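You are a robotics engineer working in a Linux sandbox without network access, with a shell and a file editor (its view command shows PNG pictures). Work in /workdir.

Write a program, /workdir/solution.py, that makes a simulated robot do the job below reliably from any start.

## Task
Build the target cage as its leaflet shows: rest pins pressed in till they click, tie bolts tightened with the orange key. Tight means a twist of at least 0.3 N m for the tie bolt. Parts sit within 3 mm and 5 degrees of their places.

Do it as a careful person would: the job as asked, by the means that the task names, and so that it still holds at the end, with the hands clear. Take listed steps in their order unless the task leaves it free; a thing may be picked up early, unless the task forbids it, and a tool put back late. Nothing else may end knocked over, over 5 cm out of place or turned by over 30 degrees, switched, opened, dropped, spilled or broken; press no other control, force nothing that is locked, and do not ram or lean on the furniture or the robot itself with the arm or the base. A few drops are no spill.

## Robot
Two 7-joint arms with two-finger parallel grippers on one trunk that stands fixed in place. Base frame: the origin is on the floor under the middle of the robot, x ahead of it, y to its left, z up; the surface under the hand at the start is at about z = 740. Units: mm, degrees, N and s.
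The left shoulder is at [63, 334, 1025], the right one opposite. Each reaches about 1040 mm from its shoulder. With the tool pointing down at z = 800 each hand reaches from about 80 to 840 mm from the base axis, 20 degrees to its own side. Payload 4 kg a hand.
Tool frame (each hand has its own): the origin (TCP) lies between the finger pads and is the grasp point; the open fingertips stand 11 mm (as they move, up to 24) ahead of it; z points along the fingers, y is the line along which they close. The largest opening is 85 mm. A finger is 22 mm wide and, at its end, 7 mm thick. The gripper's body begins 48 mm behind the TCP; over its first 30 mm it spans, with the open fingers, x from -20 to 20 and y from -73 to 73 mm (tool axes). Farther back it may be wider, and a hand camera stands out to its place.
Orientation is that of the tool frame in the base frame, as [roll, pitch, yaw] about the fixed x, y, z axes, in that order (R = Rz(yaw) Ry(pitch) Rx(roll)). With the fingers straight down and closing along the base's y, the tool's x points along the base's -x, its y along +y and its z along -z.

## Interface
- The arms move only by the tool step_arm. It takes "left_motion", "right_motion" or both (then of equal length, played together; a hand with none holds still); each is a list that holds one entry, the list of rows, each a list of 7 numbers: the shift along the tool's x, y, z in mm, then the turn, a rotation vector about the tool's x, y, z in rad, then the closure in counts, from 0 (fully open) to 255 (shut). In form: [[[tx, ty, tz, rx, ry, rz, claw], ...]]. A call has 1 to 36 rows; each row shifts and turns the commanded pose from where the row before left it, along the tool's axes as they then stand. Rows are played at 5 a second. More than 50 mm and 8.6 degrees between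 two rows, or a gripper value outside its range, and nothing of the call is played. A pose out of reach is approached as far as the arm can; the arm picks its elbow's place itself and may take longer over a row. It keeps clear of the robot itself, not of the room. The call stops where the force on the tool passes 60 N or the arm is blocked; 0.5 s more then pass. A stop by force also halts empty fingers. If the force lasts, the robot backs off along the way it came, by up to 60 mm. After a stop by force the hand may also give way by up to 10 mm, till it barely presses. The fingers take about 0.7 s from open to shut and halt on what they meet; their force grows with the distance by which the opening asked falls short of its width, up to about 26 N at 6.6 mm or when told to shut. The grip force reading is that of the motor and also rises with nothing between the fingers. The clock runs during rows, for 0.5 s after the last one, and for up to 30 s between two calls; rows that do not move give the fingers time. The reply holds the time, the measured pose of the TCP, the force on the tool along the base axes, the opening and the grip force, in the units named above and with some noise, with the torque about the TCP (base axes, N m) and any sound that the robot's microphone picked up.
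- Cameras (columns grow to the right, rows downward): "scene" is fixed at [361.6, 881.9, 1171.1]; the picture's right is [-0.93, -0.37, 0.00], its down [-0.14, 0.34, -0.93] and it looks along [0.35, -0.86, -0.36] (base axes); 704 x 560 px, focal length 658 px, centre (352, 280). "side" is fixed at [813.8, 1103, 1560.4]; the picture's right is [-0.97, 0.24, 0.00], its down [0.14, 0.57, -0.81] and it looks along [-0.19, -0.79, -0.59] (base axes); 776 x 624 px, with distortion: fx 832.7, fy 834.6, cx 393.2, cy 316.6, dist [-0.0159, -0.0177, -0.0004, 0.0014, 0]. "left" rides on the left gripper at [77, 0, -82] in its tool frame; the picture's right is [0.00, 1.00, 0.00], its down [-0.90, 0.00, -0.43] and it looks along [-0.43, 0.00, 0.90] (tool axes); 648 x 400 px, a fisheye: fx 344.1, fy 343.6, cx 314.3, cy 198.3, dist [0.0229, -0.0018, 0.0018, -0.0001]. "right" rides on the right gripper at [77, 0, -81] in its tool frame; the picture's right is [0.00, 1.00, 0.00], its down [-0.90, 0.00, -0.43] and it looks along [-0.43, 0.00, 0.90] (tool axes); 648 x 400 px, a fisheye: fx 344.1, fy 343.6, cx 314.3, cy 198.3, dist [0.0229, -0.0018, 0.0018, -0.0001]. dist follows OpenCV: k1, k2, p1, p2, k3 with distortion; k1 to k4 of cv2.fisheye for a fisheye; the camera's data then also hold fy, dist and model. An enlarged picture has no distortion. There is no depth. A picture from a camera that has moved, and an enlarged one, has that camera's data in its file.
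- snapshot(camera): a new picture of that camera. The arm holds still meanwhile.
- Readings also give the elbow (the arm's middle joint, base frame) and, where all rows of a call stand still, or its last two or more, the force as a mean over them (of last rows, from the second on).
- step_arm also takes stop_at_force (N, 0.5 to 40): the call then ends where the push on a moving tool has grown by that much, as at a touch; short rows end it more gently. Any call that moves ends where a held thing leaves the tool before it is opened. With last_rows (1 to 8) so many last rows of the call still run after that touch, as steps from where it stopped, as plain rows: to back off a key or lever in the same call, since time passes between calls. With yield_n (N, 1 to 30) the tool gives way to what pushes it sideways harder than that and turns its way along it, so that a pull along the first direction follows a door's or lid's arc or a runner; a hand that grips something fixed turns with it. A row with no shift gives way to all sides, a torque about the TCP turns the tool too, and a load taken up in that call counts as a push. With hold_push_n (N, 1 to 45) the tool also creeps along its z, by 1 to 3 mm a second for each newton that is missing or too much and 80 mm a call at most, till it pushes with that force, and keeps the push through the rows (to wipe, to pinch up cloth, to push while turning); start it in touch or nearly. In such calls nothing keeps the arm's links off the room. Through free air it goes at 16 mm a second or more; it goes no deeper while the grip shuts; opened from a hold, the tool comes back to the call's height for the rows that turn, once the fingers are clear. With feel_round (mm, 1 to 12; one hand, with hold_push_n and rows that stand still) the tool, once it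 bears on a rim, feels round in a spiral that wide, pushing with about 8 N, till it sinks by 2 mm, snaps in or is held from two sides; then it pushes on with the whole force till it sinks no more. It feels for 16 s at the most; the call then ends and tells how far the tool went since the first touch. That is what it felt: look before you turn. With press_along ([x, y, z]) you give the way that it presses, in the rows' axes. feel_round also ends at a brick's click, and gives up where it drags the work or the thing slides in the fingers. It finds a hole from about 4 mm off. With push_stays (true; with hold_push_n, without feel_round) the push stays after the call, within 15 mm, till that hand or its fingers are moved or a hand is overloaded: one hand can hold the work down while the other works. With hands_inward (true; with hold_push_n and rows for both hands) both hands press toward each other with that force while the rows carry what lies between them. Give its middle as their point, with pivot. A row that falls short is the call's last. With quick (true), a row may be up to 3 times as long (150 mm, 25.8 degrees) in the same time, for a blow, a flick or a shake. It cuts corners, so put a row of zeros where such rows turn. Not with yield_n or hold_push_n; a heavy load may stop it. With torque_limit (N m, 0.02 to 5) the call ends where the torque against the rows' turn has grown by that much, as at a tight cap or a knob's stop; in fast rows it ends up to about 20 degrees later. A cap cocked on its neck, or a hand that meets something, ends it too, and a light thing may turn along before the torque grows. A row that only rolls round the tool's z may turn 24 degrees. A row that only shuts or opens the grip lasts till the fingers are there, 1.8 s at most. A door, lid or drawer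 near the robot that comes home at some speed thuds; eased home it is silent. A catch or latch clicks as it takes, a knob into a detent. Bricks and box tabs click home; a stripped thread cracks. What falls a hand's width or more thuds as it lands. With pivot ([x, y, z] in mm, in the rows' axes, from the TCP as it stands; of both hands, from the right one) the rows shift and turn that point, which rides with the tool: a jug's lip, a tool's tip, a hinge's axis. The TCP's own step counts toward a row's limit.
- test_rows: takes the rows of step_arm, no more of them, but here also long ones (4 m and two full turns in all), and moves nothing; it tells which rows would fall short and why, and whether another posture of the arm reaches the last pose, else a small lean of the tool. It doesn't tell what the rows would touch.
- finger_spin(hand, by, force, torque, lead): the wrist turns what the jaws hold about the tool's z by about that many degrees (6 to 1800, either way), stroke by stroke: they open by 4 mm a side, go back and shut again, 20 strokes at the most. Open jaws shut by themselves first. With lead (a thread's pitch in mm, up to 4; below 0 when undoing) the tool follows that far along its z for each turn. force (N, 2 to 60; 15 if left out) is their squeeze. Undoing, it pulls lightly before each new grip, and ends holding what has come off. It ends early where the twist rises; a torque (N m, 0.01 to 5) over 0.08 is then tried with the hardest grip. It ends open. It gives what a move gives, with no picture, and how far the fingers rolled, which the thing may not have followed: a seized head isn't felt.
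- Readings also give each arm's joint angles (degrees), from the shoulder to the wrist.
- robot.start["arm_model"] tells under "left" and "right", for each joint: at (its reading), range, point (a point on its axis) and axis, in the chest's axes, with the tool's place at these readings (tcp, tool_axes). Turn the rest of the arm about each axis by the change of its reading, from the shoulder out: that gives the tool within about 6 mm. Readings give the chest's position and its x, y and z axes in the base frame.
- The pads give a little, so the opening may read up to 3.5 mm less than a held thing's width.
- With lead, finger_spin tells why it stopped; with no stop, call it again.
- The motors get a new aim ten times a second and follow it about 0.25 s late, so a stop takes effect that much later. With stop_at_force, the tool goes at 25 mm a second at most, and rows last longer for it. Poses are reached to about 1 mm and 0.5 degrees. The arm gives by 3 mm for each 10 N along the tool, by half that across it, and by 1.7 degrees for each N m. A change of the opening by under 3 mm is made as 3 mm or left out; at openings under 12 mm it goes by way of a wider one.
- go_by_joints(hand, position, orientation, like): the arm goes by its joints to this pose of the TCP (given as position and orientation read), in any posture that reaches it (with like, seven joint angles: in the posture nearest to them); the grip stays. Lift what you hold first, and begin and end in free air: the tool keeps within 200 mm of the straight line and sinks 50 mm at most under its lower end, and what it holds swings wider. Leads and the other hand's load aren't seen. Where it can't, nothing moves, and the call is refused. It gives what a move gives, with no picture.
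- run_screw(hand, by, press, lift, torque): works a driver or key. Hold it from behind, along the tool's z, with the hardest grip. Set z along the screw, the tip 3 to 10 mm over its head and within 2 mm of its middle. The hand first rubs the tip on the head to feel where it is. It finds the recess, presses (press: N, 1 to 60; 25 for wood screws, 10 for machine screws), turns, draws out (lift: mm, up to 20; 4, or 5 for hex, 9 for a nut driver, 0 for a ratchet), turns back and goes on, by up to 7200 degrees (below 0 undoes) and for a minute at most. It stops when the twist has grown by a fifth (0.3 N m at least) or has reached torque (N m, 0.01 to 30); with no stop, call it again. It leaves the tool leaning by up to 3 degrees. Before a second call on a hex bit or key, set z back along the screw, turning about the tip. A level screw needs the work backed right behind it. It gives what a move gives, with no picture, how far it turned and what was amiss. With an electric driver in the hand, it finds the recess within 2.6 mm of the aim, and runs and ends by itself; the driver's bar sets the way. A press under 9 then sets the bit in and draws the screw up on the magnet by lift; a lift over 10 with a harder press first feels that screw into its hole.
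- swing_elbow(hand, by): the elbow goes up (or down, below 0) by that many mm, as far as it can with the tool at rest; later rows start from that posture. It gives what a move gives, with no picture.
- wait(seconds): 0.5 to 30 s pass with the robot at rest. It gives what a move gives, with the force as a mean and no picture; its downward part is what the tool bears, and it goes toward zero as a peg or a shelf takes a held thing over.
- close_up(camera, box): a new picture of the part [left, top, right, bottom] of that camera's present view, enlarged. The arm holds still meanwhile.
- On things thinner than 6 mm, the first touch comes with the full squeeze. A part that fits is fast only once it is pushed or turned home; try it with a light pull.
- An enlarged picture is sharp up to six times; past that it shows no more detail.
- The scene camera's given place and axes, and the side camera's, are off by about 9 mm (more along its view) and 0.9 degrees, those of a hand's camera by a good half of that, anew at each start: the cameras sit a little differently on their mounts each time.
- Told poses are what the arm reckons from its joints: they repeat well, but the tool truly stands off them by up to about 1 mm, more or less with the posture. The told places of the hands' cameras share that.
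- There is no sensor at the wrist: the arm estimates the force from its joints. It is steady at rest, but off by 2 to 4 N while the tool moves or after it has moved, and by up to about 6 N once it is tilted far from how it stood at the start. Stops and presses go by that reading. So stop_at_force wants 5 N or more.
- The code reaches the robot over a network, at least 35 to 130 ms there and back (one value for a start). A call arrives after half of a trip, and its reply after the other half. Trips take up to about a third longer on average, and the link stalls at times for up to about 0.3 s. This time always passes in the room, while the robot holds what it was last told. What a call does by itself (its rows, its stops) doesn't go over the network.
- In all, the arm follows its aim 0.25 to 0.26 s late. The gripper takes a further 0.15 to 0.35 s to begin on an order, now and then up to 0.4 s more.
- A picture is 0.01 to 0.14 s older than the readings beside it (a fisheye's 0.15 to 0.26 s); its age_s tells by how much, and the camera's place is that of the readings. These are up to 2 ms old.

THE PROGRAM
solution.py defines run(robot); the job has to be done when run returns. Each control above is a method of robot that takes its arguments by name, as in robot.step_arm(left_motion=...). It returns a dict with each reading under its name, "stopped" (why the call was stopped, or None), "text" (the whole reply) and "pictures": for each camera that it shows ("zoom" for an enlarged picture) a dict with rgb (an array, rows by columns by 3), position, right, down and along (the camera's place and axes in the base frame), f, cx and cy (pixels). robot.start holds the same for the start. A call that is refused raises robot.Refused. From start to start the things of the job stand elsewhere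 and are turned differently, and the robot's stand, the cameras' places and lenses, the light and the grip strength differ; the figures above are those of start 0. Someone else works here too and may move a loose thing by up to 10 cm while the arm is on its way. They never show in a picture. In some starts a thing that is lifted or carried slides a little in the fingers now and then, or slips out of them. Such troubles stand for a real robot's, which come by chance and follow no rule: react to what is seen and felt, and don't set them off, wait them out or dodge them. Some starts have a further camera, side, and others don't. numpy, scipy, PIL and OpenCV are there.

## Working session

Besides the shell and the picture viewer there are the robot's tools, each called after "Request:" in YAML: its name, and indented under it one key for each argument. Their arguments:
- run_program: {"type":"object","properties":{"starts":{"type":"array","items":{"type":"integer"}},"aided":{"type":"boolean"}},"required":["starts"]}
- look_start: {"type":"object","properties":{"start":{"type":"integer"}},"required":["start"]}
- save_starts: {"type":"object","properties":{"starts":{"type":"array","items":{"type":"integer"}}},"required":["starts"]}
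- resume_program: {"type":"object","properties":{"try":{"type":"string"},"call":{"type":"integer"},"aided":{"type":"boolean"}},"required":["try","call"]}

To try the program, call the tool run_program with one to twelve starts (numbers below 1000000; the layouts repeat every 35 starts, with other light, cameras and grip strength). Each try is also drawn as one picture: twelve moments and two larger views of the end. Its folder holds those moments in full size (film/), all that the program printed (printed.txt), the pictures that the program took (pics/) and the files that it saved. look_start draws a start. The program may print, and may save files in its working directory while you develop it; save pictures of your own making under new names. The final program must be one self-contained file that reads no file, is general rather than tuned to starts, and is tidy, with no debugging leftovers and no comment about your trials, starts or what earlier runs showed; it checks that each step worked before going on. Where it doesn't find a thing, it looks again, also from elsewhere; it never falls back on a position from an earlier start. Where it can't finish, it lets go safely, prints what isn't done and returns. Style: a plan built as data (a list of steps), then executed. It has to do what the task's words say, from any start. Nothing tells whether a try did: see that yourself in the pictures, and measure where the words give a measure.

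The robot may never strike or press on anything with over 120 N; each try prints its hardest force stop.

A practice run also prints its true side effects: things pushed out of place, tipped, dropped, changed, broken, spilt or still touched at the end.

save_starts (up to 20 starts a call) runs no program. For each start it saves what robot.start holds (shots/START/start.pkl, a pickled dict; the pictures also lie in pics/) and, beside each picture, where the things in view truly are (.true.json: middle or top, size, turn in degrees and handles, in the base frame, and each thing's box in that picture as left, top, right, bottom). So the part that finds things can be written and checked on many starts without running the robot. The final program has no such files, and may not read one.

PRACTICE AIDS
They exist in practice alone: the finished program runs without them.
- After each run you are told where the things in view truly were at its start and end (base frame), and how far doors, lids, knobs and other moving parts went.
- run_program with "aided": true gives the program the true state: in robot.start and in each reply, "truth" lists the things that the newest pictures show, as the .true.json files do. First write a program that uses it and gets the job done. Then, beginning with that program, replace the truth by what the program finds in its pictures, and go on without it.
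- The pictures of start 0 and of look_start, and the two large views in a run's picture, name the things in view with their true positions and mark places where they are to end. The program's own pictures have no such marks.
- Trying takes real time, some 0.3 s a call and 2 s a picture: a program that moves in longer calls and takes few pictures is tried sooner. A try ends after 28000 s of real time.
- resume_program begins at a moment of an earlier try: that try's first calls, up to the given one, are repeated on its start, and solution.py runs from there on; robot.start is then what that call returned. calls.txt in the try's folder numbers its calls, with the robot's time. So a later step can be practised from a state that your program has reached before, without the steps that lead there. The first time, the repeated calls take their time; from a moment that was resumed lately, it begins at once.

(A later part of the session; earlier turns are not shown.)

```bash
cd /workdir; cat src/g_search.py src/h_moves.py
```

```text
# ---------------------------------------------------------------- finding things in pictures

SURE = 0.66
WORK_AREA = (330, 480)


def middle_of(kind, T):
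    return carry(T, kind.shape.hull.mean(0))


def best_views(views, kind, T, screens):
    """The views that show the thing, the clearest first."""
    points = carry(T, kind.shape.point[::max(1, len(kind.shape.point) // 30)]) + UP
    clearness = []
    for view in views:
        shown = view.inside(view.project(points), 5)
        for body in [*screens, *view.screens] if shown.any() else ():
            shown &= ~hidden(*body, view.eye, points, 0)
        clearness.append((shown.mean() > 0.3) * shown.mean() ** 2 * view.focal[0] / np.linalg.norm(points[0] - view.eye))
    return [views[k] for k in np.argsort(clearness)[::-1] if clearness[k]]


def recognise(kind, guesses, views, screens, prior, reach, shape=None):
    """The best fit from any of the guesses: tried on two views, finished on three."""
    views, shape = best_views(views, kind, guesses[0], screens)[:3], shape or kind.shape
    if not views:
        return Fit(guesses[0])
    fits = [fit_apart(shape, guess, views[:2], prior, reach, screens) for guess in guesses]
    most = max(fit.count for fit in fits) + 1
    best = max(fits, key=lambda fit: fit.merit + 0.4 * fit.count / most)
    return best if best.merit < 0.5 or len(views) < 2 else fit_apart(shape, best.pose, views, prior, 2.5, screens)


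def make_out(kind, guess, views, screens, thorough):
    """The fit of a part that is about a finger's width from the guess, and may be turned or lean."""
    clear = best_views(views, kind, guess, screens)[:4]
    sights = np.array([view.eye - guess[:3, 3] for view in clear])
    if not clear or angle_between(sights, sights[0]).max() < 12:
        return Fit(guess)

    def refined(T):
        return recognise(kind, [T @ double for double in kind.doubles], clear, screens, spread(3, 3, 5, 10), 3.0)

    rough = fit_shape(kind.shape, guess, clear, spread(8, 5, 10, 20), 10.0, screens, rough=True)
    fit = refined(rough.pose) if rough.support > 0.5 else Fit(guess)
    if thorough and fit.merit < SURE:
        starts = [shifted(guess, 10 * level(angle)) for angle in np.arange(0.0, 360, 60)]
        starts += [guess @ tip for axis in "xy" for tip in turns(axis, (-22, 22), kind.signs[0][1].hull.mean(0))]
        near = max((fit_shape(kind.shape, T, clear[:2], spread(8, 4, 12, 15), 8.0, screens) for T in starts), key=Fit.weight)
        fit = refined(near.pose) if near.support > 0.4 else fit
    return fit


def assembly(kind, contents):
    """One shape for a thing and the (kind, pose) pairs that sit in it."""
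    shape = Shape(play=0.9).add(kind.shape, np.eye(4))
    for other, local in contents:
        shape.add(other.shape, local)
    return shape.done()


def find_fixture(bench, kind, views, frame, halves, yaws, contents=(), slack=1.0):
    """Where a thing that lies flat on the table is; None if the views don't show it. slack widens all doubts."""
    base = pose((0, 0, bench.table - kind.shape.hull[:, 2].min()))
    signs = [(channel, sign, base @ local) for k, local in [(kind, np.eye(4)), *contents] for channel, sign in k.signs]
    screens = bench.screens(without=bench.family(bench.the(kind)))
    chart = Chart(views, frame, halves, [body for body in screens if body[0] is not LEAFLET.shape], 3.0)
    prior = spread(8, 2 * slack, 0.3 * slack, 5)
    for _, T in chart.peaks(signs, yaws, 3):
        guesses = [T @ base @ turn("z", angle) for angle in (0, -3, 3)]
        guesses += [shifted(T @ base, unit((T @ base)[:3, 3] - views[0].eye) * far * slack)
                    for far in (-4, -2, 2, 4) if slack > 1]
        fit = recognise(kind, guesses, views, screens, prior, 6.0, assembly(kind, contents))
        if fit.merit > 0.6:
            return upright((*fit.pose[:2, 3], (fit.pose if slack > 1 else base)[2, 3]), yaw_of(fit.pose))
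    return None


def overlaps(kind, T, things):
    """Whether the core of a part at T lies inside one of the things."""
    core = carry(T, 0.6 * kind.shape.corners[0] + 0.4 * kind.shape.middles[0])
    core = np.vstack([core, core.mean(0)])
    return any(np.mean((carry(inverse(thing.pose), core) @ planes[:, :3].T + planes[:, 3]).max(1) < 0) > 0.2
               for thing in things for planes in thing.kind.shape.solids)


def find_parts(bench, kind, views, frame, halves, thorough):
    """Adds parts of this kind that the views show and the bench lacks; thorough also tries odd places and attitudes."""
    chart = Chart(views, frame, halves, [thing.body for thing in bench.parts() + bench.all(RACK) * (not thorough)])
    bars = {round(thing.pose[2, 3] + BAR_HEIGHT / 2 - bench.table) for thing in bench.cage() if thing.kind is LONG_BAR}
    levels = (0, PLATE_THICKNESS, RACK_THICKNESS, *bars) if thorough else (0,)
    trials = [(attitude, z) for attitude in kind.attitudes for z in levels]
    trials += [(attitude, 0) for attitude in kind.odd_attitudes if thorough]
    candidates = []
    for attitude, z in trials:
        rest = kind.resting(attitude, bench.table + z)
        radius = max(np.linalg.norm(carry(rest, sign.hull)[:, :2], axis=1).max() for _, sign in kind.signs)
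        yaws = np.arange(0, 360 if lean(attitude) % 90 or kind is BOLT else 180, 400 / radius)
        signs = [(channel, sign, rest) for channel, sign in kind.signs]
        candidates += [(score, T @ rest) for score, T in chart.peaks(signs, yaws, 10 + 2 * bench.missing(kind))]
    failures = 0
    for score, T in sorted(candidates, key=lambda candidate: -candidate[0]):
        if not bench.missing(kind) or score < 0.15 or failures > 40:
            break
        if overlaps(kind, T, bench.parts() + bench.all(LEAFLET)):
            continue
        fit = make_out(kind, T, views, bench.screens(), thorough)
        if DEBUG: DEBUG(kind, score, T, fit)
        sunk = bench.table - carry(fit.pose, kind.shape.hull)[:, 2].min()
        if fit.merit > SURE and sunk < 4 and not overlaps(kind, fit.pose, bench.things):
            bench.add(kind, raised(standing(fit.pose), sunk * (sunk > -3)))
        else:
            failures += 1


def find_in_holes(bench, holder, views):
    """Adds the missing parts that sit in the holder."""
    for kind, local in holder.kind.holes:
        T = holder.pose @ local
        if bench.missing(kind) and not overlaps(kind, T, bench.parts()):
            guesses = [T @ turn("z", angle) for angle in (range(0, 180, 30) if kind in (POST, KEY) else [0])]
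            fit = recognise(kind, guesses, views, bench.screens(), spread(2, 1.5, 2, 15), 3.0)
            if DEBUG: DEBUG(kind, 0, T, fit)
            if fit.merit > SURE - (0.05 if holder.kind is PLATE else 0.15) and distance(fit.pose, T) < 8 and abs(fit.pose[2, 3] - T[2, 3]) < 4.5:
                found = raised(fit.pose, (T - fit.pose)[2, 3] * (holder.kind is not PLATE))
                bench.add(kind, local if kind is PIN else inverse(holder.pose) @ found, holder)


def standing(T):
    """T made plumb, if it nearly is."""
    return aligned(T, UP * np.sign(T[2, 2])) if off_plumb(T) < 5 else T


def rests_on(upper, lower):
    """Whether one part of the cage is stacked over the other."""
    low, high = (carry(thing.local, thing.kind.shape.hull) for thing in (lower, upper))
    return high[:, 2].max() > low[:, 2].max() + 5 and np.all(low.min(0)[:2] < high.max(0)[:2]) and \
        np.all(high.min(0)[:2] < low.max(0)[:2])


def check_fixture(bench, thing, views):
    """Follows a fixture that was moved; False if the views should show it and don't."""
    kind, contents = thing.kind, bench.contents(thing)
    screens = bench.screens(without=bench.family(thing))
    if len(best_views(views, kind, thing.pose, screens)) < min(2, len(views)):
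        return True
    fit = recognise(kind, [thing.pose], views, screens, spread(3, 1, 0.2, 2), 4.0, assembly(kind, contents))
    found = upright((*fit.pose[:2, 3], thing.pose[2, 3]), yaw_of(fit.pose))
    if fit.merit < 0.6:
        found = find_fixture(bench, kind, views, thing.pose, (280, 280), yaw_of(thing.pose) + np.arange(-45, 46, 3), contents)
    if found is not None:
        thing.pose = found
    return found is not None


def review(bench, views, frame, thorough):
    """Brings the bench up to date with the views: follows what was moved, forgets what is gone, adds what is missing."""
    for kind, heading in ((PLATE, 0), (RACK, 0), (LEAFLET, -90), (STAND, 0)):
        if bench.the(kind):
            check_fixture(bench, bench.the(kind), views)
            continue
        yaws = yaw_of(frame) + heading + (np.arange(-180, 180, 3) if thorough else np.arange(-42, 43, 3))
        T = find_fixture(bench, kind, views, frame, WORK_AREA, yaws, kind.holes if kind is RACK else ())
        if T is not None:
            bench.add(kind, T)
    confirmed = []
    for thing in sorted(bench.parts(), key=lambda thing: -thing.pose[2, 3]):
        screens = bench.screens([thing])
        covered = thing.seated and (thing.kind is PIN or any(rests_on(other, thing) for other in confirmed))
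        if not covered and len(best_views(views, thing.kind, thing.pose, screens)) > 1:
            fit = recognise(thing.kind, [thing.pose], views, screens, spread(2, 1.5, 2, 8), 3.0)
            if DEBUG: DEBUG("check", thing.kind.name, thing.pose[:3, 3], fit.merit, distance(fit.pose, thing.pose))
            if fit.merit < SURE - 0.12 or distance(fit.pose, thing.pose) > 5:
                bench.things.remove(thing)
                continue
        confirmed += [thing] * thing.seated
    for holder in bench.all(RACK) + bench.all(STAND) + bench.all(PLATE):
        find_in_holes(bench, holder, views)
    for kind, care in itertools.product(PARTS, (False, True)[:1 + thorough]):
        if bench.missing(kind):
            find_parts(bench, kind, views, frame, WORK_AREA, care)


# ---------------------------------------------------------------- choosing how to take and put a part

TILTS = np.arange(-35.0, 66, 5)
ROOM_COSTS = (np.inf, 1.5, 0.3, 0.0)
TAKE_PLAY, NARROW_PLAY, RELEASE_PLAY = 12, 6, 9       # by how much the fingers stand wider than the part


@dataclass
class Hold:
    """A way to take a part: the grip, which way round the hand is, and its tilt."""
    grip: Grip
    way: float
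    tilt: float

    def tool(self, kind, T):
        """The tool's pose for a part at T: the pads as deep as its floor allows. None if that is too little."""
        point = carry(T, self.grip.point)
        headroom = self.grip.headroom or point[2] - carry(T, kind.shape.hull)[:, 2].min() - 2.0
        cos, sin = np.cos(np.radians(self.tilt)), np.sin(np.radians(self.tilt))
        side = 11 - (11 - np.clip(1.5 * headroom / (cos + abs(sin)), 5, 11)) * min(1.0, abs(self.tilt) / 15)
        depth = min(11.0, (headroom - side * abs(sin)) / cos)
        pads = pose((np.sign(sin) * (side - 11), 0, finger_tip(self.grip.width) - depth))
        heading = azimuth(T[:3, :3] @ self.grip.across) + self.way
        return tool_pose(point, heading, self.tilt) @ inverse(pads) if depth > 2.2 else None

    def held(self, T, tool):
        """The part's pose in the tool frame, once the pads have squared it."""
        local = inverse(tool) @ T
        across, point = local[:3, :3] @ self.grip.across, carry(local, self.grip.point)
        squaring = twisted(np.eye(4), np.r_[0, 0, 0, np.cross(across, (0, np.sign(across[1]), 0))])
        return pose(point * (1, 0, 1)) @ squaring @ inverse(pose(point)) @ local


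@dataclass
class Move:
    cost: float
    arm: Arm
    thing: Thing
    hold: Hold
    take: np.ndarray
    place: tuple
    put: np.ndarray
    opening: float      # on the way to the part


def pose_of(place):
    """A place is a holder and a pose that counts from it, or None and a pose in the base frame."""
    holder, local = place
    return local if holder is None else holder.pose @ local


def ways_to_take(kind, T, tilts=TILTS):
    """(hold, tool pose, pose in the hand) for a part at T."""
    return known_ways(kind, T.tobytes(), tuple(tilts))


@functools.lru_cache(64)
def known_ways(kind, pose_bytes, tilts):
    T, ways, slack = np.frombuffer(pose_bytes).reshape(4, 4), [], 0.14 if kind.is_round else 0.28
    grips = [grip for grip in kind.grips
             if abs(T[2, :3] @ grip.across) < slack and grip.leans[0] <= off_plumb(T) <= grip.leans[1]]
    for hold in itertools.starmap(Hold, itertools.product(grips, (90, -90), tilts)):
        tool = hold.tool(kind, T)
        if tool is not None:
            held = hold.held(T, tool)
            x, _, z = carry(held, kind.shape.skin(7.0)).T
            if np.all(z > np.maximum(-72, -22 - 0.8 * np.maximum(np.abs(x) - 25, 0))):
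                ways.append((hold, tool, held))
    return ways


def room_cost(relief, tool, width, play):
    hand = hand_shape(round(width + play), round(width))
    if relief.gap(carry(tool, hand.hull), 0) < 0.8:
        return np.inf
    return ROOM_COSTS[relief.room(carry(tool, hand.skin(7.0)))]


def posture_costs(arm, tools, lift):
    """Strain and awkwardness of tool poses from which the hand has to rise by lift."""
    tilt = np.degrees(np.arcsin(np.clip(tools[..., 2, 0], -1, 1)))
    fit = (np.abs(tools[..., 2, 1]) < 0.3) & (tools[..., 2, 2] < -0.3) & (tilt > -40)
    lifted = tools.copy()
    lifted[..., 2, 3] += lift
    costs = np.full(fit.shape, np.inf)
    costs[fit] = np.maximum(arm.strain(tools[fit]), arm.strain(lifted[fit])) + ((tilt[fit] - 12) / 55) ** 2
    return costs + 0.25 * (np.abs(tilt - 39) < 12)


def entry_depth(relief, kind, T):
    """How far above T a part first meets what it sits in or on."""
    return max(0.0, -float(relief.gap(carry(T, kind.shape.skin(3.0)), 0)))


def moves(bench, arms, thing, places, without=(), tilts=TILTS):
    """Ways, the best first, for the (arm, cost) pairs to bring the thing to one of the places."""
    kind, ways = thing.kind, ways_to_take(thing.kind, thing.pose, tilts)
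    others = Relief(bench.table, [other for other in bench.loose() if other is not thing and other not in without])
    goals = [pose_of(place) for place in places]
    free = [k for k, goal in enumerate(goals) if others.gap(carry(raised(goal, 3), kind.shape.skin(7.0)), 0) > 0]
    if not ways or not free:
        return
    relief = bench.relief([thing, *without])
    takes, helds = (np.array([way[k] for way in ways]) for k in (1, 2))
    puts = np.array([goals[k] for k in free])[:, None] @ np.linalg.inv(helds)
    lifts = [entry_depth(relief, kind, T) + 45 for T in (thing.pose, goals[free[0]])]
    awkward = np.array([way[0].grip.cost for way in ways])
    bounds = np.array([cost + awkward + posture_costs(arm, takes, lifts[0]) + posture_costs(arm, puts, lifts[1])
                       for arm, cost in arms])
    known, queue = {}, []

    def room(tool, width, play):
        key = tool.round(1).tobytes(), width, play
        if key not in known:
            known[key] = room_cost(relief, tool, width, play)
        return known[key]

    for flat in np.argsort(bounds, axis=None)[:np.isfinite(bounds).sum()]:
        a, g, w = np.unravel_index(flat, bounds.shape)
        while queue and queue[0][0] <= bounds[a, g, w]:
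            yield heapq.heappop(queue)[2]
        hold, play = ways[w][0], TAKE_PLAY
        cost = room(takes[w], hold.grip.width, play)
        if cost > 1:
            cost, play = min((cost, play), (room(takes[w], hold.grip.width, NARROW_PLAY) + 0.6, NARROW_PLAY))
        if np.isfinite(cost):
            cost += bounds[a, g, w] + room(puts[g, w], hold.grip.width, RELEASE_PLAY)
        if np.isfinite(cost):
            move = Move(cost, arms[a][0], thing, hold, takes[w], places[free[g]], puts[g, w], hold.grip.width + play)
            heapq.heappush(queue, (cost, flat, move))
    yield from (entry[2] for entry in sorted(queue))


def places_at(holder, kind, local, spins=None):
    return [(holder, local @ likeness) for likeness in spins or kind.likenesses]


def free_holes(bench, kind):
    """Places in the rack or the stand where a part of this kind can wait."""
    spins = [spin @ flip for spin in turns("z", range(0, 360, 30)) for flip in turns("x", (0, 180))] if kind is POST else None
    return [place for holder in bench.all(RACK) + bench.all(STAND) for other, local in holder.kind.holes
            if other is kind and bench.occupant(holder, local) is None for place in places_at(holder, kind, local, spins)]


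def free_spots(bench, thing, count=30):
    """Places on the table or the stand, between the fixtures and away from the plate, where the thing can lie for a while."""
    kind, plate = thing.kind, bench.the(PLATE)
    border = ConvexHull(np.vstack(bench.ground)[:, :2]).equations
    relief = bench.relief([thing])
    rests = [attitude @ likeness for attitude in kind.attitudes if round(lean(attitude)) % 90 == 0
             for likeness in kind.likenesses]
    rest = kind.resting(max(rests, key=lambda T: T[2, :3] @ thing.pose[2, :3]), 0)
    outline = carry(rest, kind.shape.skin(7.0)) * (1, 1, 0)
    grid = plate.pose[:2, 3] + np.mgrid[-400:401:20, -400:401:20].reshape(2, -1).T
    grid = grid[(grid @ border[:, :2].T + border[:, 2]).max(1) < -15]
    options = []
    for yaw in range(0, 180, 15):
        points = carry(turn("z", yaw), outline[:: max(1, len(outline) // 60)]) + np.c_[grid, np.zeros(len(grid))][:, None]
        floor = relief.height(points, 0).min(1)
        to_plate = np.maximum(np.abs(carry(inverse(plate.pose), points)[..., :2]) - (100, 55), 0)
        to_plate = np.linalg.norm(to_plate, axis=-1).min(1)
        on_table = (points[..., :2] @ border[:, :2].T + border[:, 2]).max((1, 2)) < 0
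        clear = sum(relief.height(points + 14 * level(angle), 2).max(1) < floor + 1 for angle in range(0, 360, 45))
        usable = on_table & (relief.height(points, 2).max(1) < floor + 1) & (floor < bench.table + 13) & (to_plate > 50)
        costs = (8 - clear) / 3 - np.minimum(to_plate, 110) / 40 + np.linalg.norm(grid - thing.pose[:2, 3], axis=1) / 400
        options += [(costs[k], upright((*grid[k], floor[k]), yaw)) for k in np.flatnonzero(usable)]
    chosen = []
    for _, T in sorted(options, key=lambda option: option[0]):
        if len(chosen) < count and all(distance(T, S) > 45 or abs(wrap(yaw_of(T) - yaw_of(S), 180)) > 20 for S in chosen):
            chosen.append(T)
    return [(None, T @ half @ rest) for T in chosen for half in turns("z", (0, 180))]
```

```bash
cd /workdir; cat src/i_looking.py
```

```text
# ---------------------------------------------------------------- moving about and looking

# Spots to look at, from the plate's middle (outward, left), with the hand's turn from outward and its tilt.
SURVEY = [(-170, -130, 0, 25), (-20, -190, -45, 25), (30, -20, 0, 50), (-20, -20, 70, 45), (-130, 30, 55, 20),
          (-190, 190, 0, 25), (-10, 130, -70, 45), (110, 230, 0, 45), (-10, 260, 45, 25), (-100, 90, -50, 15)]
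WIDER_SURVEY = [(160, 300, 25, 55), (-120, 300, -60, 35), (60, 140, 30, 35), (-250, 60, 0, 10), (-200, -220, 50, 35),
                (60, -250, 10, 50), (90, 20, -45, 40), (-60, 420, 0, 35), (170, 420, -20, 50), (-80, -330, -20, 30)]
# Views of the plate by which a camera is seated: the turns and tilts that will do for each.
FAR_SIGHTS = [((-80, -60, -40), (25, 15, 35)), ((-30, -10), (35, 25)), ((0, 15, -15), (55, 48)), ((30, 10, -10), (0, 10, 20)),
              ((80, 60, 40), (25, 15, 35))]
CLOSE_SIGHTS = [((-85, -65, -45, -25), (20, 30, 10)), ((0, 15, -15), (50, 40)), ((85, 65, 45, 25), (20, 30, 10))]
LOWEST_TRAVEL = 68.0


class Lookout:
    """Moves the arms through free air and keeps the bench up to date with what their cameras show."""

    def __init__(self, robot):
        self.robot, self.bench = robot, Bench()
        self.arms = [Arm(robot, "right"), Arm(robot, "left")]
        self.usable, self.active, self.home = self.arms, None, None

    def relief(self, without=()):
        """With room for the things that are still to be found."""
        return self.bench.relief(without, [Thing(UNSEEN, self.bench_frame())] * bool(self.lacking()))

    def bench_frame(self):
        """On the table where the plate first stood, x pointing away from the robot."""
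        return upright((*self.home[:2, 3], self.bench.table), azimuth(self.home[:3, 3]))

    def way_to(self, arm, goal, opening):
        points = hand_points(max(opening, arm.opening), min(opening, arm.opening))
        if arm.load:
            points = np.vstack([points, carry(arm.held, arm.load.kind.shape.skin(7.0))])
        way = route(arm, arm.aim, goal, self.relief([arm.load]), points, self.bench.table + LOWEST_TRAVEL)
        return way and way[1]

    def call_on(self, arm):
        if self.active is not arm:
            self.park(next(other for other in self.arms if other is not arm))
            self.active = arm

    def can_reach(self, arm, goal, opening, onward=()):
        """The way to the goal, if the arm can follow it and then the onward poses; it unwinds the arm if that helps."""
        if not self.way_to(arm, goal, opening):
            return None
        self.call_on(arm)
        for last_try in (not arm.is_wound, True):
            way = self.way_to(arm, goal, opening)
            if way and arm.can_follow([*way, *onward]):
                return way
            if last_try:
                return None
            self.unwind(arm)

    def travel(self, arm, goal, opening=None):
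        """Goes there over all things, with the other arm out of the way; False if the arm can't."""
        way = self.can_reach(arm, goal, arm.opening if opening is None else opening)
        if not way:
            return False
        if not arm.glide(way, opening) and (arm.reading["stopped"] or distance(arm.aim, goal) > 25 or
                                            not arm.glide(between(arm.aim, goal, 10, 3))):
            raise Trouble(f"the {arm.name} arm did not get through: {arm.reading['stopped'] or 'it fell short'}")
        return True

    def park(self, arm):
        if not arm.is_resting:
            way = self.way_to(arm, arm.rest, arm.opening)
            if not (way and arm.can_follow(way) and arm.glide(way)):
                self.unwind(arm)
        if not arm.is_resting:
            raise Trouble(f"the {arm.name} arm finds no way back to its resting place")

    def unwind(self, arm):
        """Back to the resting pose and the easy posture by the joints, from high up."""
        height = self.bench.table + 330 - arm.aim[2, 3]
        if height > 15:
            inward = level(azimuth(arm.shoulder - arm.aim[:3, 3]))
            low = raised(arm.aim, min(height, 100))
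            ways = [between(arm.aim, low) + between(low, shifted(arm.aim, UP * height + inward * pull)) for pull in (0, 80, 160)]
            arm.glide(next(filter(arm.can_follow, ways), ways[-1]))
        if DEBUG: DEBUG("unwind", arm.name, arm.reading[arm.name + "_joint angles"], arm.aim[:3, 3])
        for outward in (None, 10, 60):
            if outward is not None:
                arm.swing_to(tool_pose(arm.shoulder + level(arm.side * outward) * 400 + UP * 130, arm.side * outward))
            if arm.swing_to(arm.rest):
                break
            if DEBUG: DEBUG("no swing", outward)

    def watch(self, arms, point, turns, tilts, span, points=None, screens=()):
        """(arm, view) of the point by the first of the arms that gets to see it; None if none does."""
        for arm in arms:
            for goal in itertools.islice(vantages(arm, point, turns, tilts, span, self.relief(), screens), 5):
                if self.travel(arm, goal, WIDE_OPEN):
                    return arm, arm.look(points)
        return None

    def watch_spots(self, spots):
        """(arm, view) for each spot that can be seen; the arm that is out goes first."""
        points = [carry(self.bench_frame(), (x, y, 20)) for x, y, _, _ in spots]
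        orders = [sorted(self.usable, key=lambda arm: np.linalg.norm(point - arm.shoulder) + arm.side * (60 - y))
                  for point, (_, y, _, _) in zip(points, spots)]
        seen = []
        for arms, point, (_, _, by, tilt) in sorted(zip(orders, points, spots), key=lambda job: job[0][0] is not self.active):
            seen.append(self.watch(arms, point, (by, 0.7 * by, 0.4 * by), (tilt, tilt + 10, tilt + 20), 320))
        return [sight for sight in seen if sight]

    def find_plate(self):
        """Roughly, from the pictures at the start, else from where the arms can look."""
        def views():
            pictures = self.robot.start["pictures"]
            yield from (View(pictures[name]) for name in ("right", "left", "side", "scene") if name in pictures)
            for arm, heading in itertools.product(self.arms, (0, -40, 40)):
                arm.glide(between(arm.aim, tool_pose(arm.shoulder + level(heading) * 430 + UP * 90, heading, 20)))
                yield arm.look()

        for view in views():
            T = find_fixture(self.bench, PLATE, [view], pose((550, -100, 0)), (450, 750), range(0, 360, 5), slack=5)
            if T is not None:
                self.home = self.bench.add(PLATE, T).pose
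                self.usable = [arm for arm in self.arms if np.linalg.norm((T[:3, 3] - arm.shoulder)[:2]) < 900]
                return
        raise Trouble("the base plate is not to be seen")

    def sight_plate(self, arm, turns, tilts, span):
        """(view, fit) of the bare plate, or None."""
        plate = self.bench.the(PLATE)
        yaws = yaw_of(plate.pose) + np.arange(-44, 45, 4)
        sight = self.watch([arm], plate.pose[:3, 3], turns, tilts, span, carry(plate.pose, 1.15 * PLATE.shape.hull))
        if sight is None:
            return None
        view, screens = sight[1], self.bench.screens([plate])
        T = find_fixture(self.bench, PLATE, [view], plate.pose, (170, 130), yaws, slack=4)
        if T is not None:
            fit = fit_shape(PLATE.shape, T, [view], spread(6, 10, 1, 3), 6.0, screens)
            fit = fit_shape(PLATE.shape, fit.pose, [view], spread(10, 10, 2, 5), 2.0, screens)
            if DEBUG: DEBUG("sight", fit)
            if fit.merit > 0.7 and fit.count > 150:
                return view, fit
        T = find_fixture(self.bench, PLATE, [arm.look()], plate.pose, (260, 220), yaws, slack=4)
        plate.pose = plate.pose if T is None else T
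        return None

    def seat_camera(self, arm, sights, span):
        """Works out how the arm's camera sits; gives the plate's pose as this arm finds it, or None."""
        sightings = []
        for _ in range(2):
            sightings += filter(None, [self.sight_plate(arm, turns, tilts, span) for turns, tilts in sights])
            while len(sightings) > len(sights) // 2 + 0.5:
                correction, mounting, T, discords = seat_camera(sightings, arm.mounting)
                if DEBUG: DEBUG("seat", arm, correction, T, discords)
                if max(discords) < 8:
                    arm.mount, arm.mounting = arm.mount @ correction, mounting
                    return T
                del sightings[int(np.argmax(discords))]
        return None

    def seat_cameras(self, sights, span):
        """Seats the cameras and makes the arms agree on the plate's place; gives the arms for which that worked."""
        plate, seated = self.bench.the(PLATE), []
        for arm in sorted(self.usable, key=lambda arm: arm is not self.active):
            T = self.seat_camera(arm, sights, span)
            if T is None:
                continue
            if seated and distance(plate.pose, T) < 6:
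                arm.shift_frame(plate.pose[:3, 3] - T[:3, 3])
            else:
                plate.pose, self.bench.table = upright(T[:3, 3], yaw_of(T)), T[2, 3] - PLATE_THICKNESS
            seated.append(arm)
        return seated

    def survey(self):
        """Finds all things, and how the cameras sit on the hands."""
        self.find_plate()
        for arm in self.arms:
            self.unwind(arm)
        self.usable = self.seat_cameras(FAR_SIGHTS, 300)
        if not self.usable:
            raise Trouble("no camera gets a good view of the plate")
        views = [view for _, view in self.watch_spots(SURVEY)]
        self.search(views, WIDER_SURVEY)
        self.seat_cameras(CLOSE_SIGHTS, 185)
        self.home = self.bench.the(PLATE).pose
        self.bench.ground = [carry(thing.pose, thing.kind.shape.hull) for thing in self.bench.things
                             if thing.kind in (PLATE, RACK, STAND, LONG_BAR, SHORT_BAR)]

    def lacking(self):
        return [kind for kind in (RACK, LEAFLET, *PARTS) if self.bench.missing(kind)]

    def search(self, views, spots, point=None):
        """Goes over the views, and then over more and more of the spots, till nothing is missing.

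        The spots near the point come first; without one, those near where the missing thing belongs.
        """
        review(self.bench, views, self.bench_frame(), False)
        if self.lacking():
            review(self.bench, views, self.bench_frame(), True)
        while self.lacking() and spots:
            keepers = [thing for thing in self.bench.all(RACK) + self.bench.all(STAND) if self.lacking()[0] in dict(thing.kind.holes)]
            near = point if point is not None else (keepers[0].pose if keepers else self.home)[:3, 3]
            near = carry(inverse(self.bench_frame()), near)[:2]
            spots = sorted(spots, key=lambda spot: np.linalg.norm(spot[:2] - near))
            views, spots = views + [view for _, view in self.watch_spots(spots[:4])], spots[4:]
            review(self.bench, views, self.bench_frame(), True)
        if self.lacking():
            raise Trouble("not to be found: " + ", ".join(kind.name for kind in self.lacking()))

    def look_again(self, point):
        """After a surprise: looks round the point, and farther if anything is missing then."""
        arms = sorted(self.usable, key=lambda arm: arm is not self.active)
        x, y, _ = carry(inverse(self.bench_frame()), point)
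        point = carry(self.bench_frame(), (min(x, 110), y, 25))
        sights = [self.watch(arms, point, (by, 0.6 * by, 0.3 * by), (tilt, tilt + 12, tilt + 24), 280)
                  for by, tilt in ((-65, 35), (0, 45), (0, 10), (65, 35))]
        self.search([view for _, view in filter(None, sights)], SURVEY + WIDER_SURVEY, point)
```

```bash
cd /workdir; cat src/j_handling.py
```

```text
# ---------------------------------------------------------------- taking and putting

TOUCH, PUSH_LIMIT = 7.0, 30.0
SIGHT_HEIGHT = 14.0
FEELERS = [(0, 0), (1.2, 0), (-1.2, 0), (0, 1.2), (0, -1.2)]
HOME_WITHIN = 2.5


def around(kind, T, margin=8.0):
    """Points that a picture has to take in to show the thing."""
    return np.vstack([carry(T, kind.shape.hull[::3]) + margin * np.array(way) for way in itertools.product((1, -1), repeat=3)])


def hover_over(kind, T, tool):
    """The tool lifted clear of the part, which it then sees between its fingers."""
    top, tips = carry(T, kind.shape.hull)[:, 2].max(), carry(tool, hand_shape(30).hull)[:, 2].min()
    return raised(tool, np.clip(top + 14 - tips, 32, 70))


def close_fit(kind, T, view, screens):
    """The fit, to one view from close by, of a part that rests about at T."""
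    prior, middle = spread(3, 0.5 if kind is PIN else 1.0, 2, 8), pose(carry(T, kind.signs[0][1].hull.mean(0)))
    fits = [fit_shape(kind.shape, T, [view], prior, reach, screens) for reach in (3.0, 7.0)]
    if max(fits, key=Fit.weight).merit < 0.82:
        T = shifted(T, max(fits, key=Fit.weight).pose[:3, 3] - T[:3, 3])
        spins = (0,) if kind.is_round and off_plumb(T) < 10 else (-7, 7, -14, 14)
        guesses = [middle @ spin @ inverse(middle) @ T for spin in turns("z", spins)]
        guesses += [T @ double for double in kind.doubles if kind is POST]
        fits += [fit_shape(kind.shape, guess, [view], prior, 3.0, screens) for guess in guesses]
    return max(fits, key=Fit.weight)


def differ(A, B, mm, degrees):
    return distance(A, B) > mm or np.degrees(np.linalg.norm(twist_between(A, B)[3:])) > degrees


class Handler(Lookout):
    """Takes parts and puts them in places, with a look before each and a look after."""

    def __init__(self, robot):
        super().__init__(robot)
        self.focus, self.bad_takes = None, []

    def go(self, arm, goal, opening=None):
        if not self.travel(arm, goal, opening):
            raise Trouble(f"the {arm.name} arm can't get there")

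    def is_bad(self, move):
        """Whether much the same take has gone wrong before."""
        return any(arm is move.arm and not differ(move.take, T, 12, 14) for arm, T in self.bad_takes)

    def can_do(self, move):
        """Whether the arm can follow the whole move from where it is."""
        arm, kind, goal, width = move.arm, move.thing.kind, pose_of(move.place), move.hold.grip.width
        if self.is_bad(move):
            return False
        hover, relief = hover_over(kind, move.thing.pose, move.take), self.relief([move.thing])
        sight = raised(move.put, entry_depth(relief, kind, goal) + SIGHT_HEIGHT)
        points = np.vstack([hand_points(width), carry(inverse(move.put) @ goal, kind.shape.skin(7.0))])
        onward = route(arm, move.take, sight, relief, points, self.bench.table + LOWEST_TRAVEL)
        return bool(onward and self.can_reach(arm, hover, move.opening, [move.take, *onward[1], move.put]))

    def study(self, arm, points, holder, without):
        """Pictures of the points and of the holder, whose pose is brought up to date; gives them and that pose as seen."""
        views = [arm.look(points)]
        if arm.load:
            self.fit_load(arm, views[0])
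        if holder is None:
            return views, np.eye(4)
        views.append(arm.look(carry(holder.pose, holder.kind.shape.hull)))
        shape = assembly(holder.kind, self.bench.contents(holder, [without]))
        screens = self.bench.screens([other for other in self.bench.family(holder) if other is not without])
        fit = fit_shape(shape, holder.pose, views, spread(3, 0.7, 0.25, 2), 4.0, screens)
        if DEBUG: DEBUG("holder", holder.kind.name, fit.merit, fit.count, fit.pose[:3, 3] - holder.pose[:3, 3], yaw_of(fit.pose), lean(fit.pose), shape, fit.pose)
        if fit.merit < 0.55:
            raise Trouble(f"the {holder.kind.name} is not where it was")
        holder.pose = upright((*fit.pose[:2, 3], holder.pose[2, 3]), yaw_of(fit.pose))
        return views, fit.pose

    def fit_load(self, arm, view):
        """Finds how the thing sits in the fingers; it may have slid or swung between the pads."""
        thing, tool = arm.load, view.screens[0][1]
        pivot = pose((0, 0, finger_tip(arm.opening) - 8))

        def best(held, swings, slides, sides, reach):
            prior = known_to((reach / 2, 1.0, reach / 2), (0.7, reach, 0.7), tool[:3, :3])
            guesses = [tool @ pose(shift) @ pivot @ turn("y", swing) @ inverse(pivot) @ held
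                       for swing, *shift in itertools.product(swings, slides[:3], sides, slides)]
            return max((fit_shape(thing.kind.shape, guess, [view], prior, reach) for guess in guesses), key=Fit.weight)

        fit = best(arm.held, [0], [0], (0, -1, 1), 1.6 if thing.kind is PIN else 2.5)
        side = (inverse(tool) @ fit.pose - arm.held)[1, 3]
        for doubtful, swings, slides in ((0.6 if thing.kind is PIN else 0.82, (0, -6, 6), (0, -4, 4)),
                                         (0.6, range(-60, 61, 10), (0, -8, 8, -16, 16))):
            if fit.merit < doubtful:
                other = best(arm.held, swings, slides, [side], 4.0)
                fit = other if other.merit > 0.68 and other.weight() > 1.3 * fit.weight() else fit
        if thing.kind is POST and fit.merit < 0.7:
            others = [best(arm.held @ spin, [0], [0], [side], 2.5) for spin in turns("z", (-30, -15, 15, 30))]
            fit = max([fit, *(other for other in others if other.merit > 0.7)], key=Fit.weight)
        if DEBUG: DEBUG("load", thing.kind.name, fit.merit, fit.count, twist_between(arm.held, inverse(tool) @ fit.pose) * (1, 1, 1, 57.3, 57.3, 57.3), thing.kind.shape, fit.pose)
        if fit.merit > 0.6:
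            arm.held = inverse(tool) @ fit.pose
        thing.pose = tool @ arm.held

    def grasp(self, move):
        """Shuts the fingers on the thing. False if a close look shows that it lies otherwise than the move supposed."""
        arm, thing, hold = move.arm, move.thing, move.hold
        kind, width, self.focus = thing.kind, hold.grip.width, thing.pose[:3, 3]
        self.go(arm, hover_over(kind, thing.pose, move.take), move.opening)
        fit = close_fit(kind, thing.pose, arm.look(around(kind, thing.pose)), self.bench.screens([thing]))
        if DEBUG: DEBUG("take", kind.name, arm.name, hold.tilt, fit.merit, fit.count, twist_between(thing.pose, fit.pose) * (1, 1, 1, 57.3, 57.3, 57.3), kind.shape, fit.pose)
        if fit.merit < 0.6:
            self.bench.things.remove(thing)
            raise Trouble(f"the {kind.name} is not where it was")
        thing.pose = standing(fit.pose)
        take = hold.tool(kind, thing.pose)
        if take is None or differ(take, move.take, 6, 14) or \
                room_cost(self.relief([thing]), take, width, move.opening - width - 3) == np.inf:
            return False
        self.bad_takes.append((arm, take))
        arm.glide(between(arm.aim, raised(take, arm.aim[2, 3] - take[2, 3])))
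        if not arm.creep(take, TOUCH + 1, 4.0) and arm.tool[2, 3] > take[2, 3] + 1:
            if DEBUG: DEBUG("early", arm.reading["stopped"], arm.force, arm.tool[:3, 3] - take[:3, 3])
            arm.rise(4)
            arm.creep(take, TOUCH + 4, 3.0)
        if arm.tool[2, 3] > take[2, 3] + 3:
            raise Trouble(f"something is in the way of the fingers at the {kind.name}")
        arm.grip(SHUT)
        if DEBUG: DEBUG("grip", arm.opening, arm.tool[:3, 3] - take[:3, 3])
        if not -3.6 < arm.opening - width < 2.0:
            raise Trouble(f"the fingers did not get the {kind.name}")
        self.bad_takes.pop()
        arm.load, arm.held = thing, hold.held(thing.pose, arm.tool)
        return True

    def take(self, move):
        if not self.grasp(move):
            return False
        arm, thing = move.arm, move.thing
        depth = entry_depth(self.relief([thing]), thing.kind, thing.pose)
        thing.local, thing.holder, thing.seated = thing.pose, None, False
        if not arm.creep(raised(arm.tool, depth + 5), 20, 5.0):
            raise Trouble(f"the {thing.kind.name} does not come away: {arm.reading['stopped']}")
        return True

    def can_put(self, arm, place, relief):
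        tool = pose_of(place) @ inverse(arm.held)
        return np.isfinite(posture_costs(arm, tool[None], 30)[0] + room_cost(relief, tool, arm.opening, RELEASE_PLAY))

    def hover_with(self, arm, places):
        """Brings what the arm holds over the first of the places that it can; gives that place."""
        relief = self.relief([arm.load])
        for place in itertools.islice((place for place in places if self.can_put(arm, place, relief)), 8):
            entry = entry_depth(relief, arm.load.kind, pose_of(place))
            sight = raised(pose_of(place) @ inverse(arm.held), entry + SIGHT_HEIGHT)
            if not differ(sight, arm.aim, 20, 12):
                arm.glide(between(arm.aim, sight, 10, 3))
            elif not self.travel(arm, sight):
                continue
            return place, entry
        raise Trouble(f"the {arm.load.kind.name} can't be brought to its place as it sits in the fingers")

    def put(self, arm, places):
        """Sets what the arm holds down in one of the places, the first if it can, and lets go."""
        thing, misses = arm.load, 0
        for _ in range(7):
            (holder, local), entry = self.hover_with(arm, places)
            self.focus = arm.tool[:3, 3]
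            _, seen = self.study(arm, around(thing.kind, arm.tool @ arm.held), holder, thing)
            tool = seen @ local @ inverse(arm.held)
            if differ(raised(tool, entry + SIGHT_HEIGHT), arm.tool, 8, 2.5) or \
                    not self.can_put(arm, (holder, local), self.relief([thing])):
                continue
            if self.lower(arm, tool, entry, thing.kind is PIN and holder is self.bench.the(PLATE)):
                thing.holder, thing.local = holder, local
                self.let_go(arm)
                return self.inspect(arm, thing, local)
            arm.creep(raised(tool, entry + SIGHT_HEIGHT), 20, 5.0)
            misses += 1
            if misses == 3:
                break
        raise Trouble(f"the {thing.kind.name} does not go into its place")

    def lower(self, arm, tool, entry, clicks):
        """Feels for the way down to this tool pose, round about it if need be."""
        height, arm.heard = entry, ""
        for x, y in FEELERS:
            target = shifted(tool, carry(turn("z", tool_angles(tool)[0]), (x, y, 0)))
            arm.glide(between(arm.aim, raised(target, min(entry, height + 8) + 3), 8))
            arm.creep(raised(target, -3), TOUCH, 2.0 if height < 30 else 3.0)
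            height = arm.tool[2, 3] - tool[2, 3]
            if DEBUG: first = height
            if height < entry - 2.5 and (clicks or height > 1.5):
                self.push(arm, target, (9, 16, 23) if clicks else (6,))
                height = arm.tool[2, 3] - tool[2, 3]
            if DEBUG: DEBUG("lower", (x, y), entry, first, height, arm.tool[:2, 3] - target[:2, 3], arm.force, arm.heard)
            if not arm.holds():
                raise Trouble(f"the {arm.load.kind.name} has left the fingers")
            if height < (HOME_WITHIN if clicks else SPIGOT / 2) or "snap" in arm.heard:
                return True
        return False

    @staticmethod
    def push(arm, tool, depths):
        """The arm is springy: it aims deeper and deeper under the pose, till it is there or something snaps home."""
        for depth in depths:
            if "snap" in arm.heard or not arm.play(between(arm.aim, raised(arm.aim, tool[2, 3] - depth - arm.aim[2, 3]), 2.0),
                                                   stop_at_force=PUSH_LIMIT):
                break

    def let_go(self, arm):
        thing, arm.load = arm.load, None
        arm.centre_camera()
        arm.play([raised(arm.aim, max(0.0, arm.tool[2, 3] - arm.aim[2, 3]))])
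        arm.grip(arm.opening + RELEASE_PLAY + 0.5)
        arm.glide(between(arm.aim, hover_over(thing.kind, thing.pose, arm.aim), 15))

    def inspect(self, arm, thing, local):
        """Looks whether the thing is home at this pose in its holder; if it is not, it counts as loose."""
        kind, holder = thing.kind, thing.holder
        views, seen = self.study(arm, around(kind, thing.pose), holder, thing)
        prior, heights = (spread(1.5, 0.7, 3, 8), [0]) if kind is PIN else (spread(1.2, 2.0, 3, 8), [0, 7])
        fits = [fit_shape(kind.shape, raised(seen @ local, z), views[:1], prior, 3.5, self.bench.screens([thing]))
                for z in heights]
        fit = fits[-1] if fits[-1].merit > fits[0].merit + 0.05 else fits[0]
        if holder is None:
            fit = close_fit(kind, local, views[0], self.bench.screens([thing]))
        error = twist_between(seen @ local, fit.pose)
        if DEBUG: DEBUG("inspect", kind.name, fit.merit, fit.count, error * (1, 1, 1, 57.3, 57.3, 57.3), kind.shape, fit.pose)
        if fit.merit < 0.55:
            self.bench.things.remove(thing)
            raise Trouble(f"the {kind.name} is not where it was put")
        thing.local = inverse(seen) @ fit.pose
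        spin = turn("z", -np.degrees(error[5]) * np.sign(local[2, 2]) * kind.is_round)
        if holder is None or differ(thing.local @ spin, local, *((HOME_WITHIN, 4.5) if holder.kind is PLATE else (4, 15))):
            thing.local, thing.holder = standing(thing.pose), None
        if holder is self.bench.the(PLATE) and ("snap" in arm.heard if kind is PIN else thing.holder is holder):
            thing.local, thing.holder, thing.seated = local, holder, True

    def carry_out(self, move, places):
        if self.take(move):
            move.thing.stops += move.place[0] is not self.bench.the(PLATE) and move.thing.kind is not KEY
            self.put(move.arm, [move.place, *places])

    def aside(self, thing):
        """Where the thing can wait: lists of places, the better list first."""
        return [places for places in (free_holes(self.bench, thing.kind), free_spots(self.bench, thing)) if places]

    def free_hand(self, arm):
        """After a trouble: lays aside what the arm still holds, and lifts the hand clear."""
        thing = arm.load
        if thing and not arm.holds():
            self.focus, arm.load = arm.tool[:3, 3], None
            self.bench.things.remove(thing)
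        for places in self.aside(thing) if arm.load else ():
            thing.pose = arm.tool @ arm.held
            with contextlib.suppress(Trouble):
                return self.put(arm, places)
            if not arm.holds():
                return self.free_hand(arm)
        if arm.load:
            self.set_down(arm)
        if arm.asked_opening == SHUT:
            arm.grip(min(max(arm.opening, 20) + TAKE_PLAY, WIDE_OPEN))
        arm.rise(40)

    def withdraw(self):
        """Leaves both hands empty and clear of the bench."""
        for arm in self.arms if self.home is not None else ():
            with contextlib.suppress(Trouble):
                if arm.asked_opening == SHUT:
                    self.free_hand(arm)
                self.park(arm)

    def set_down(self, arm):
        """The last resort: lowers what the arm holds onto a free spot in whatever way it hangs, and lets go."""
        thing = arm.load
        thing.pose = arm.tool @ arm.held
        for place in free_spots(self.bench, thing)[::2]:
            T = shifted(thing.pose, pose_of(place)[:3, 3] - middle_of(thing.kind, thing.pose))
            tool = raised(T @ inverse(arm.held), entry_depth(self.relief([thing]), thing.kind, T))
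            with contextlib.suppress(Trouble):
                if self.travel(arm, raised(tool, 20)):
                    break
        arm.creep(raised(arm.aim, self.bench.table - arm.aim[2, 3]), TOUCH, 3.0)
        self.focus, thing.pose = arm.tool[:3, 3], arm.tool @ arm.held
        self.let_go(arm)
        self.bench.things.remove(thing)
```

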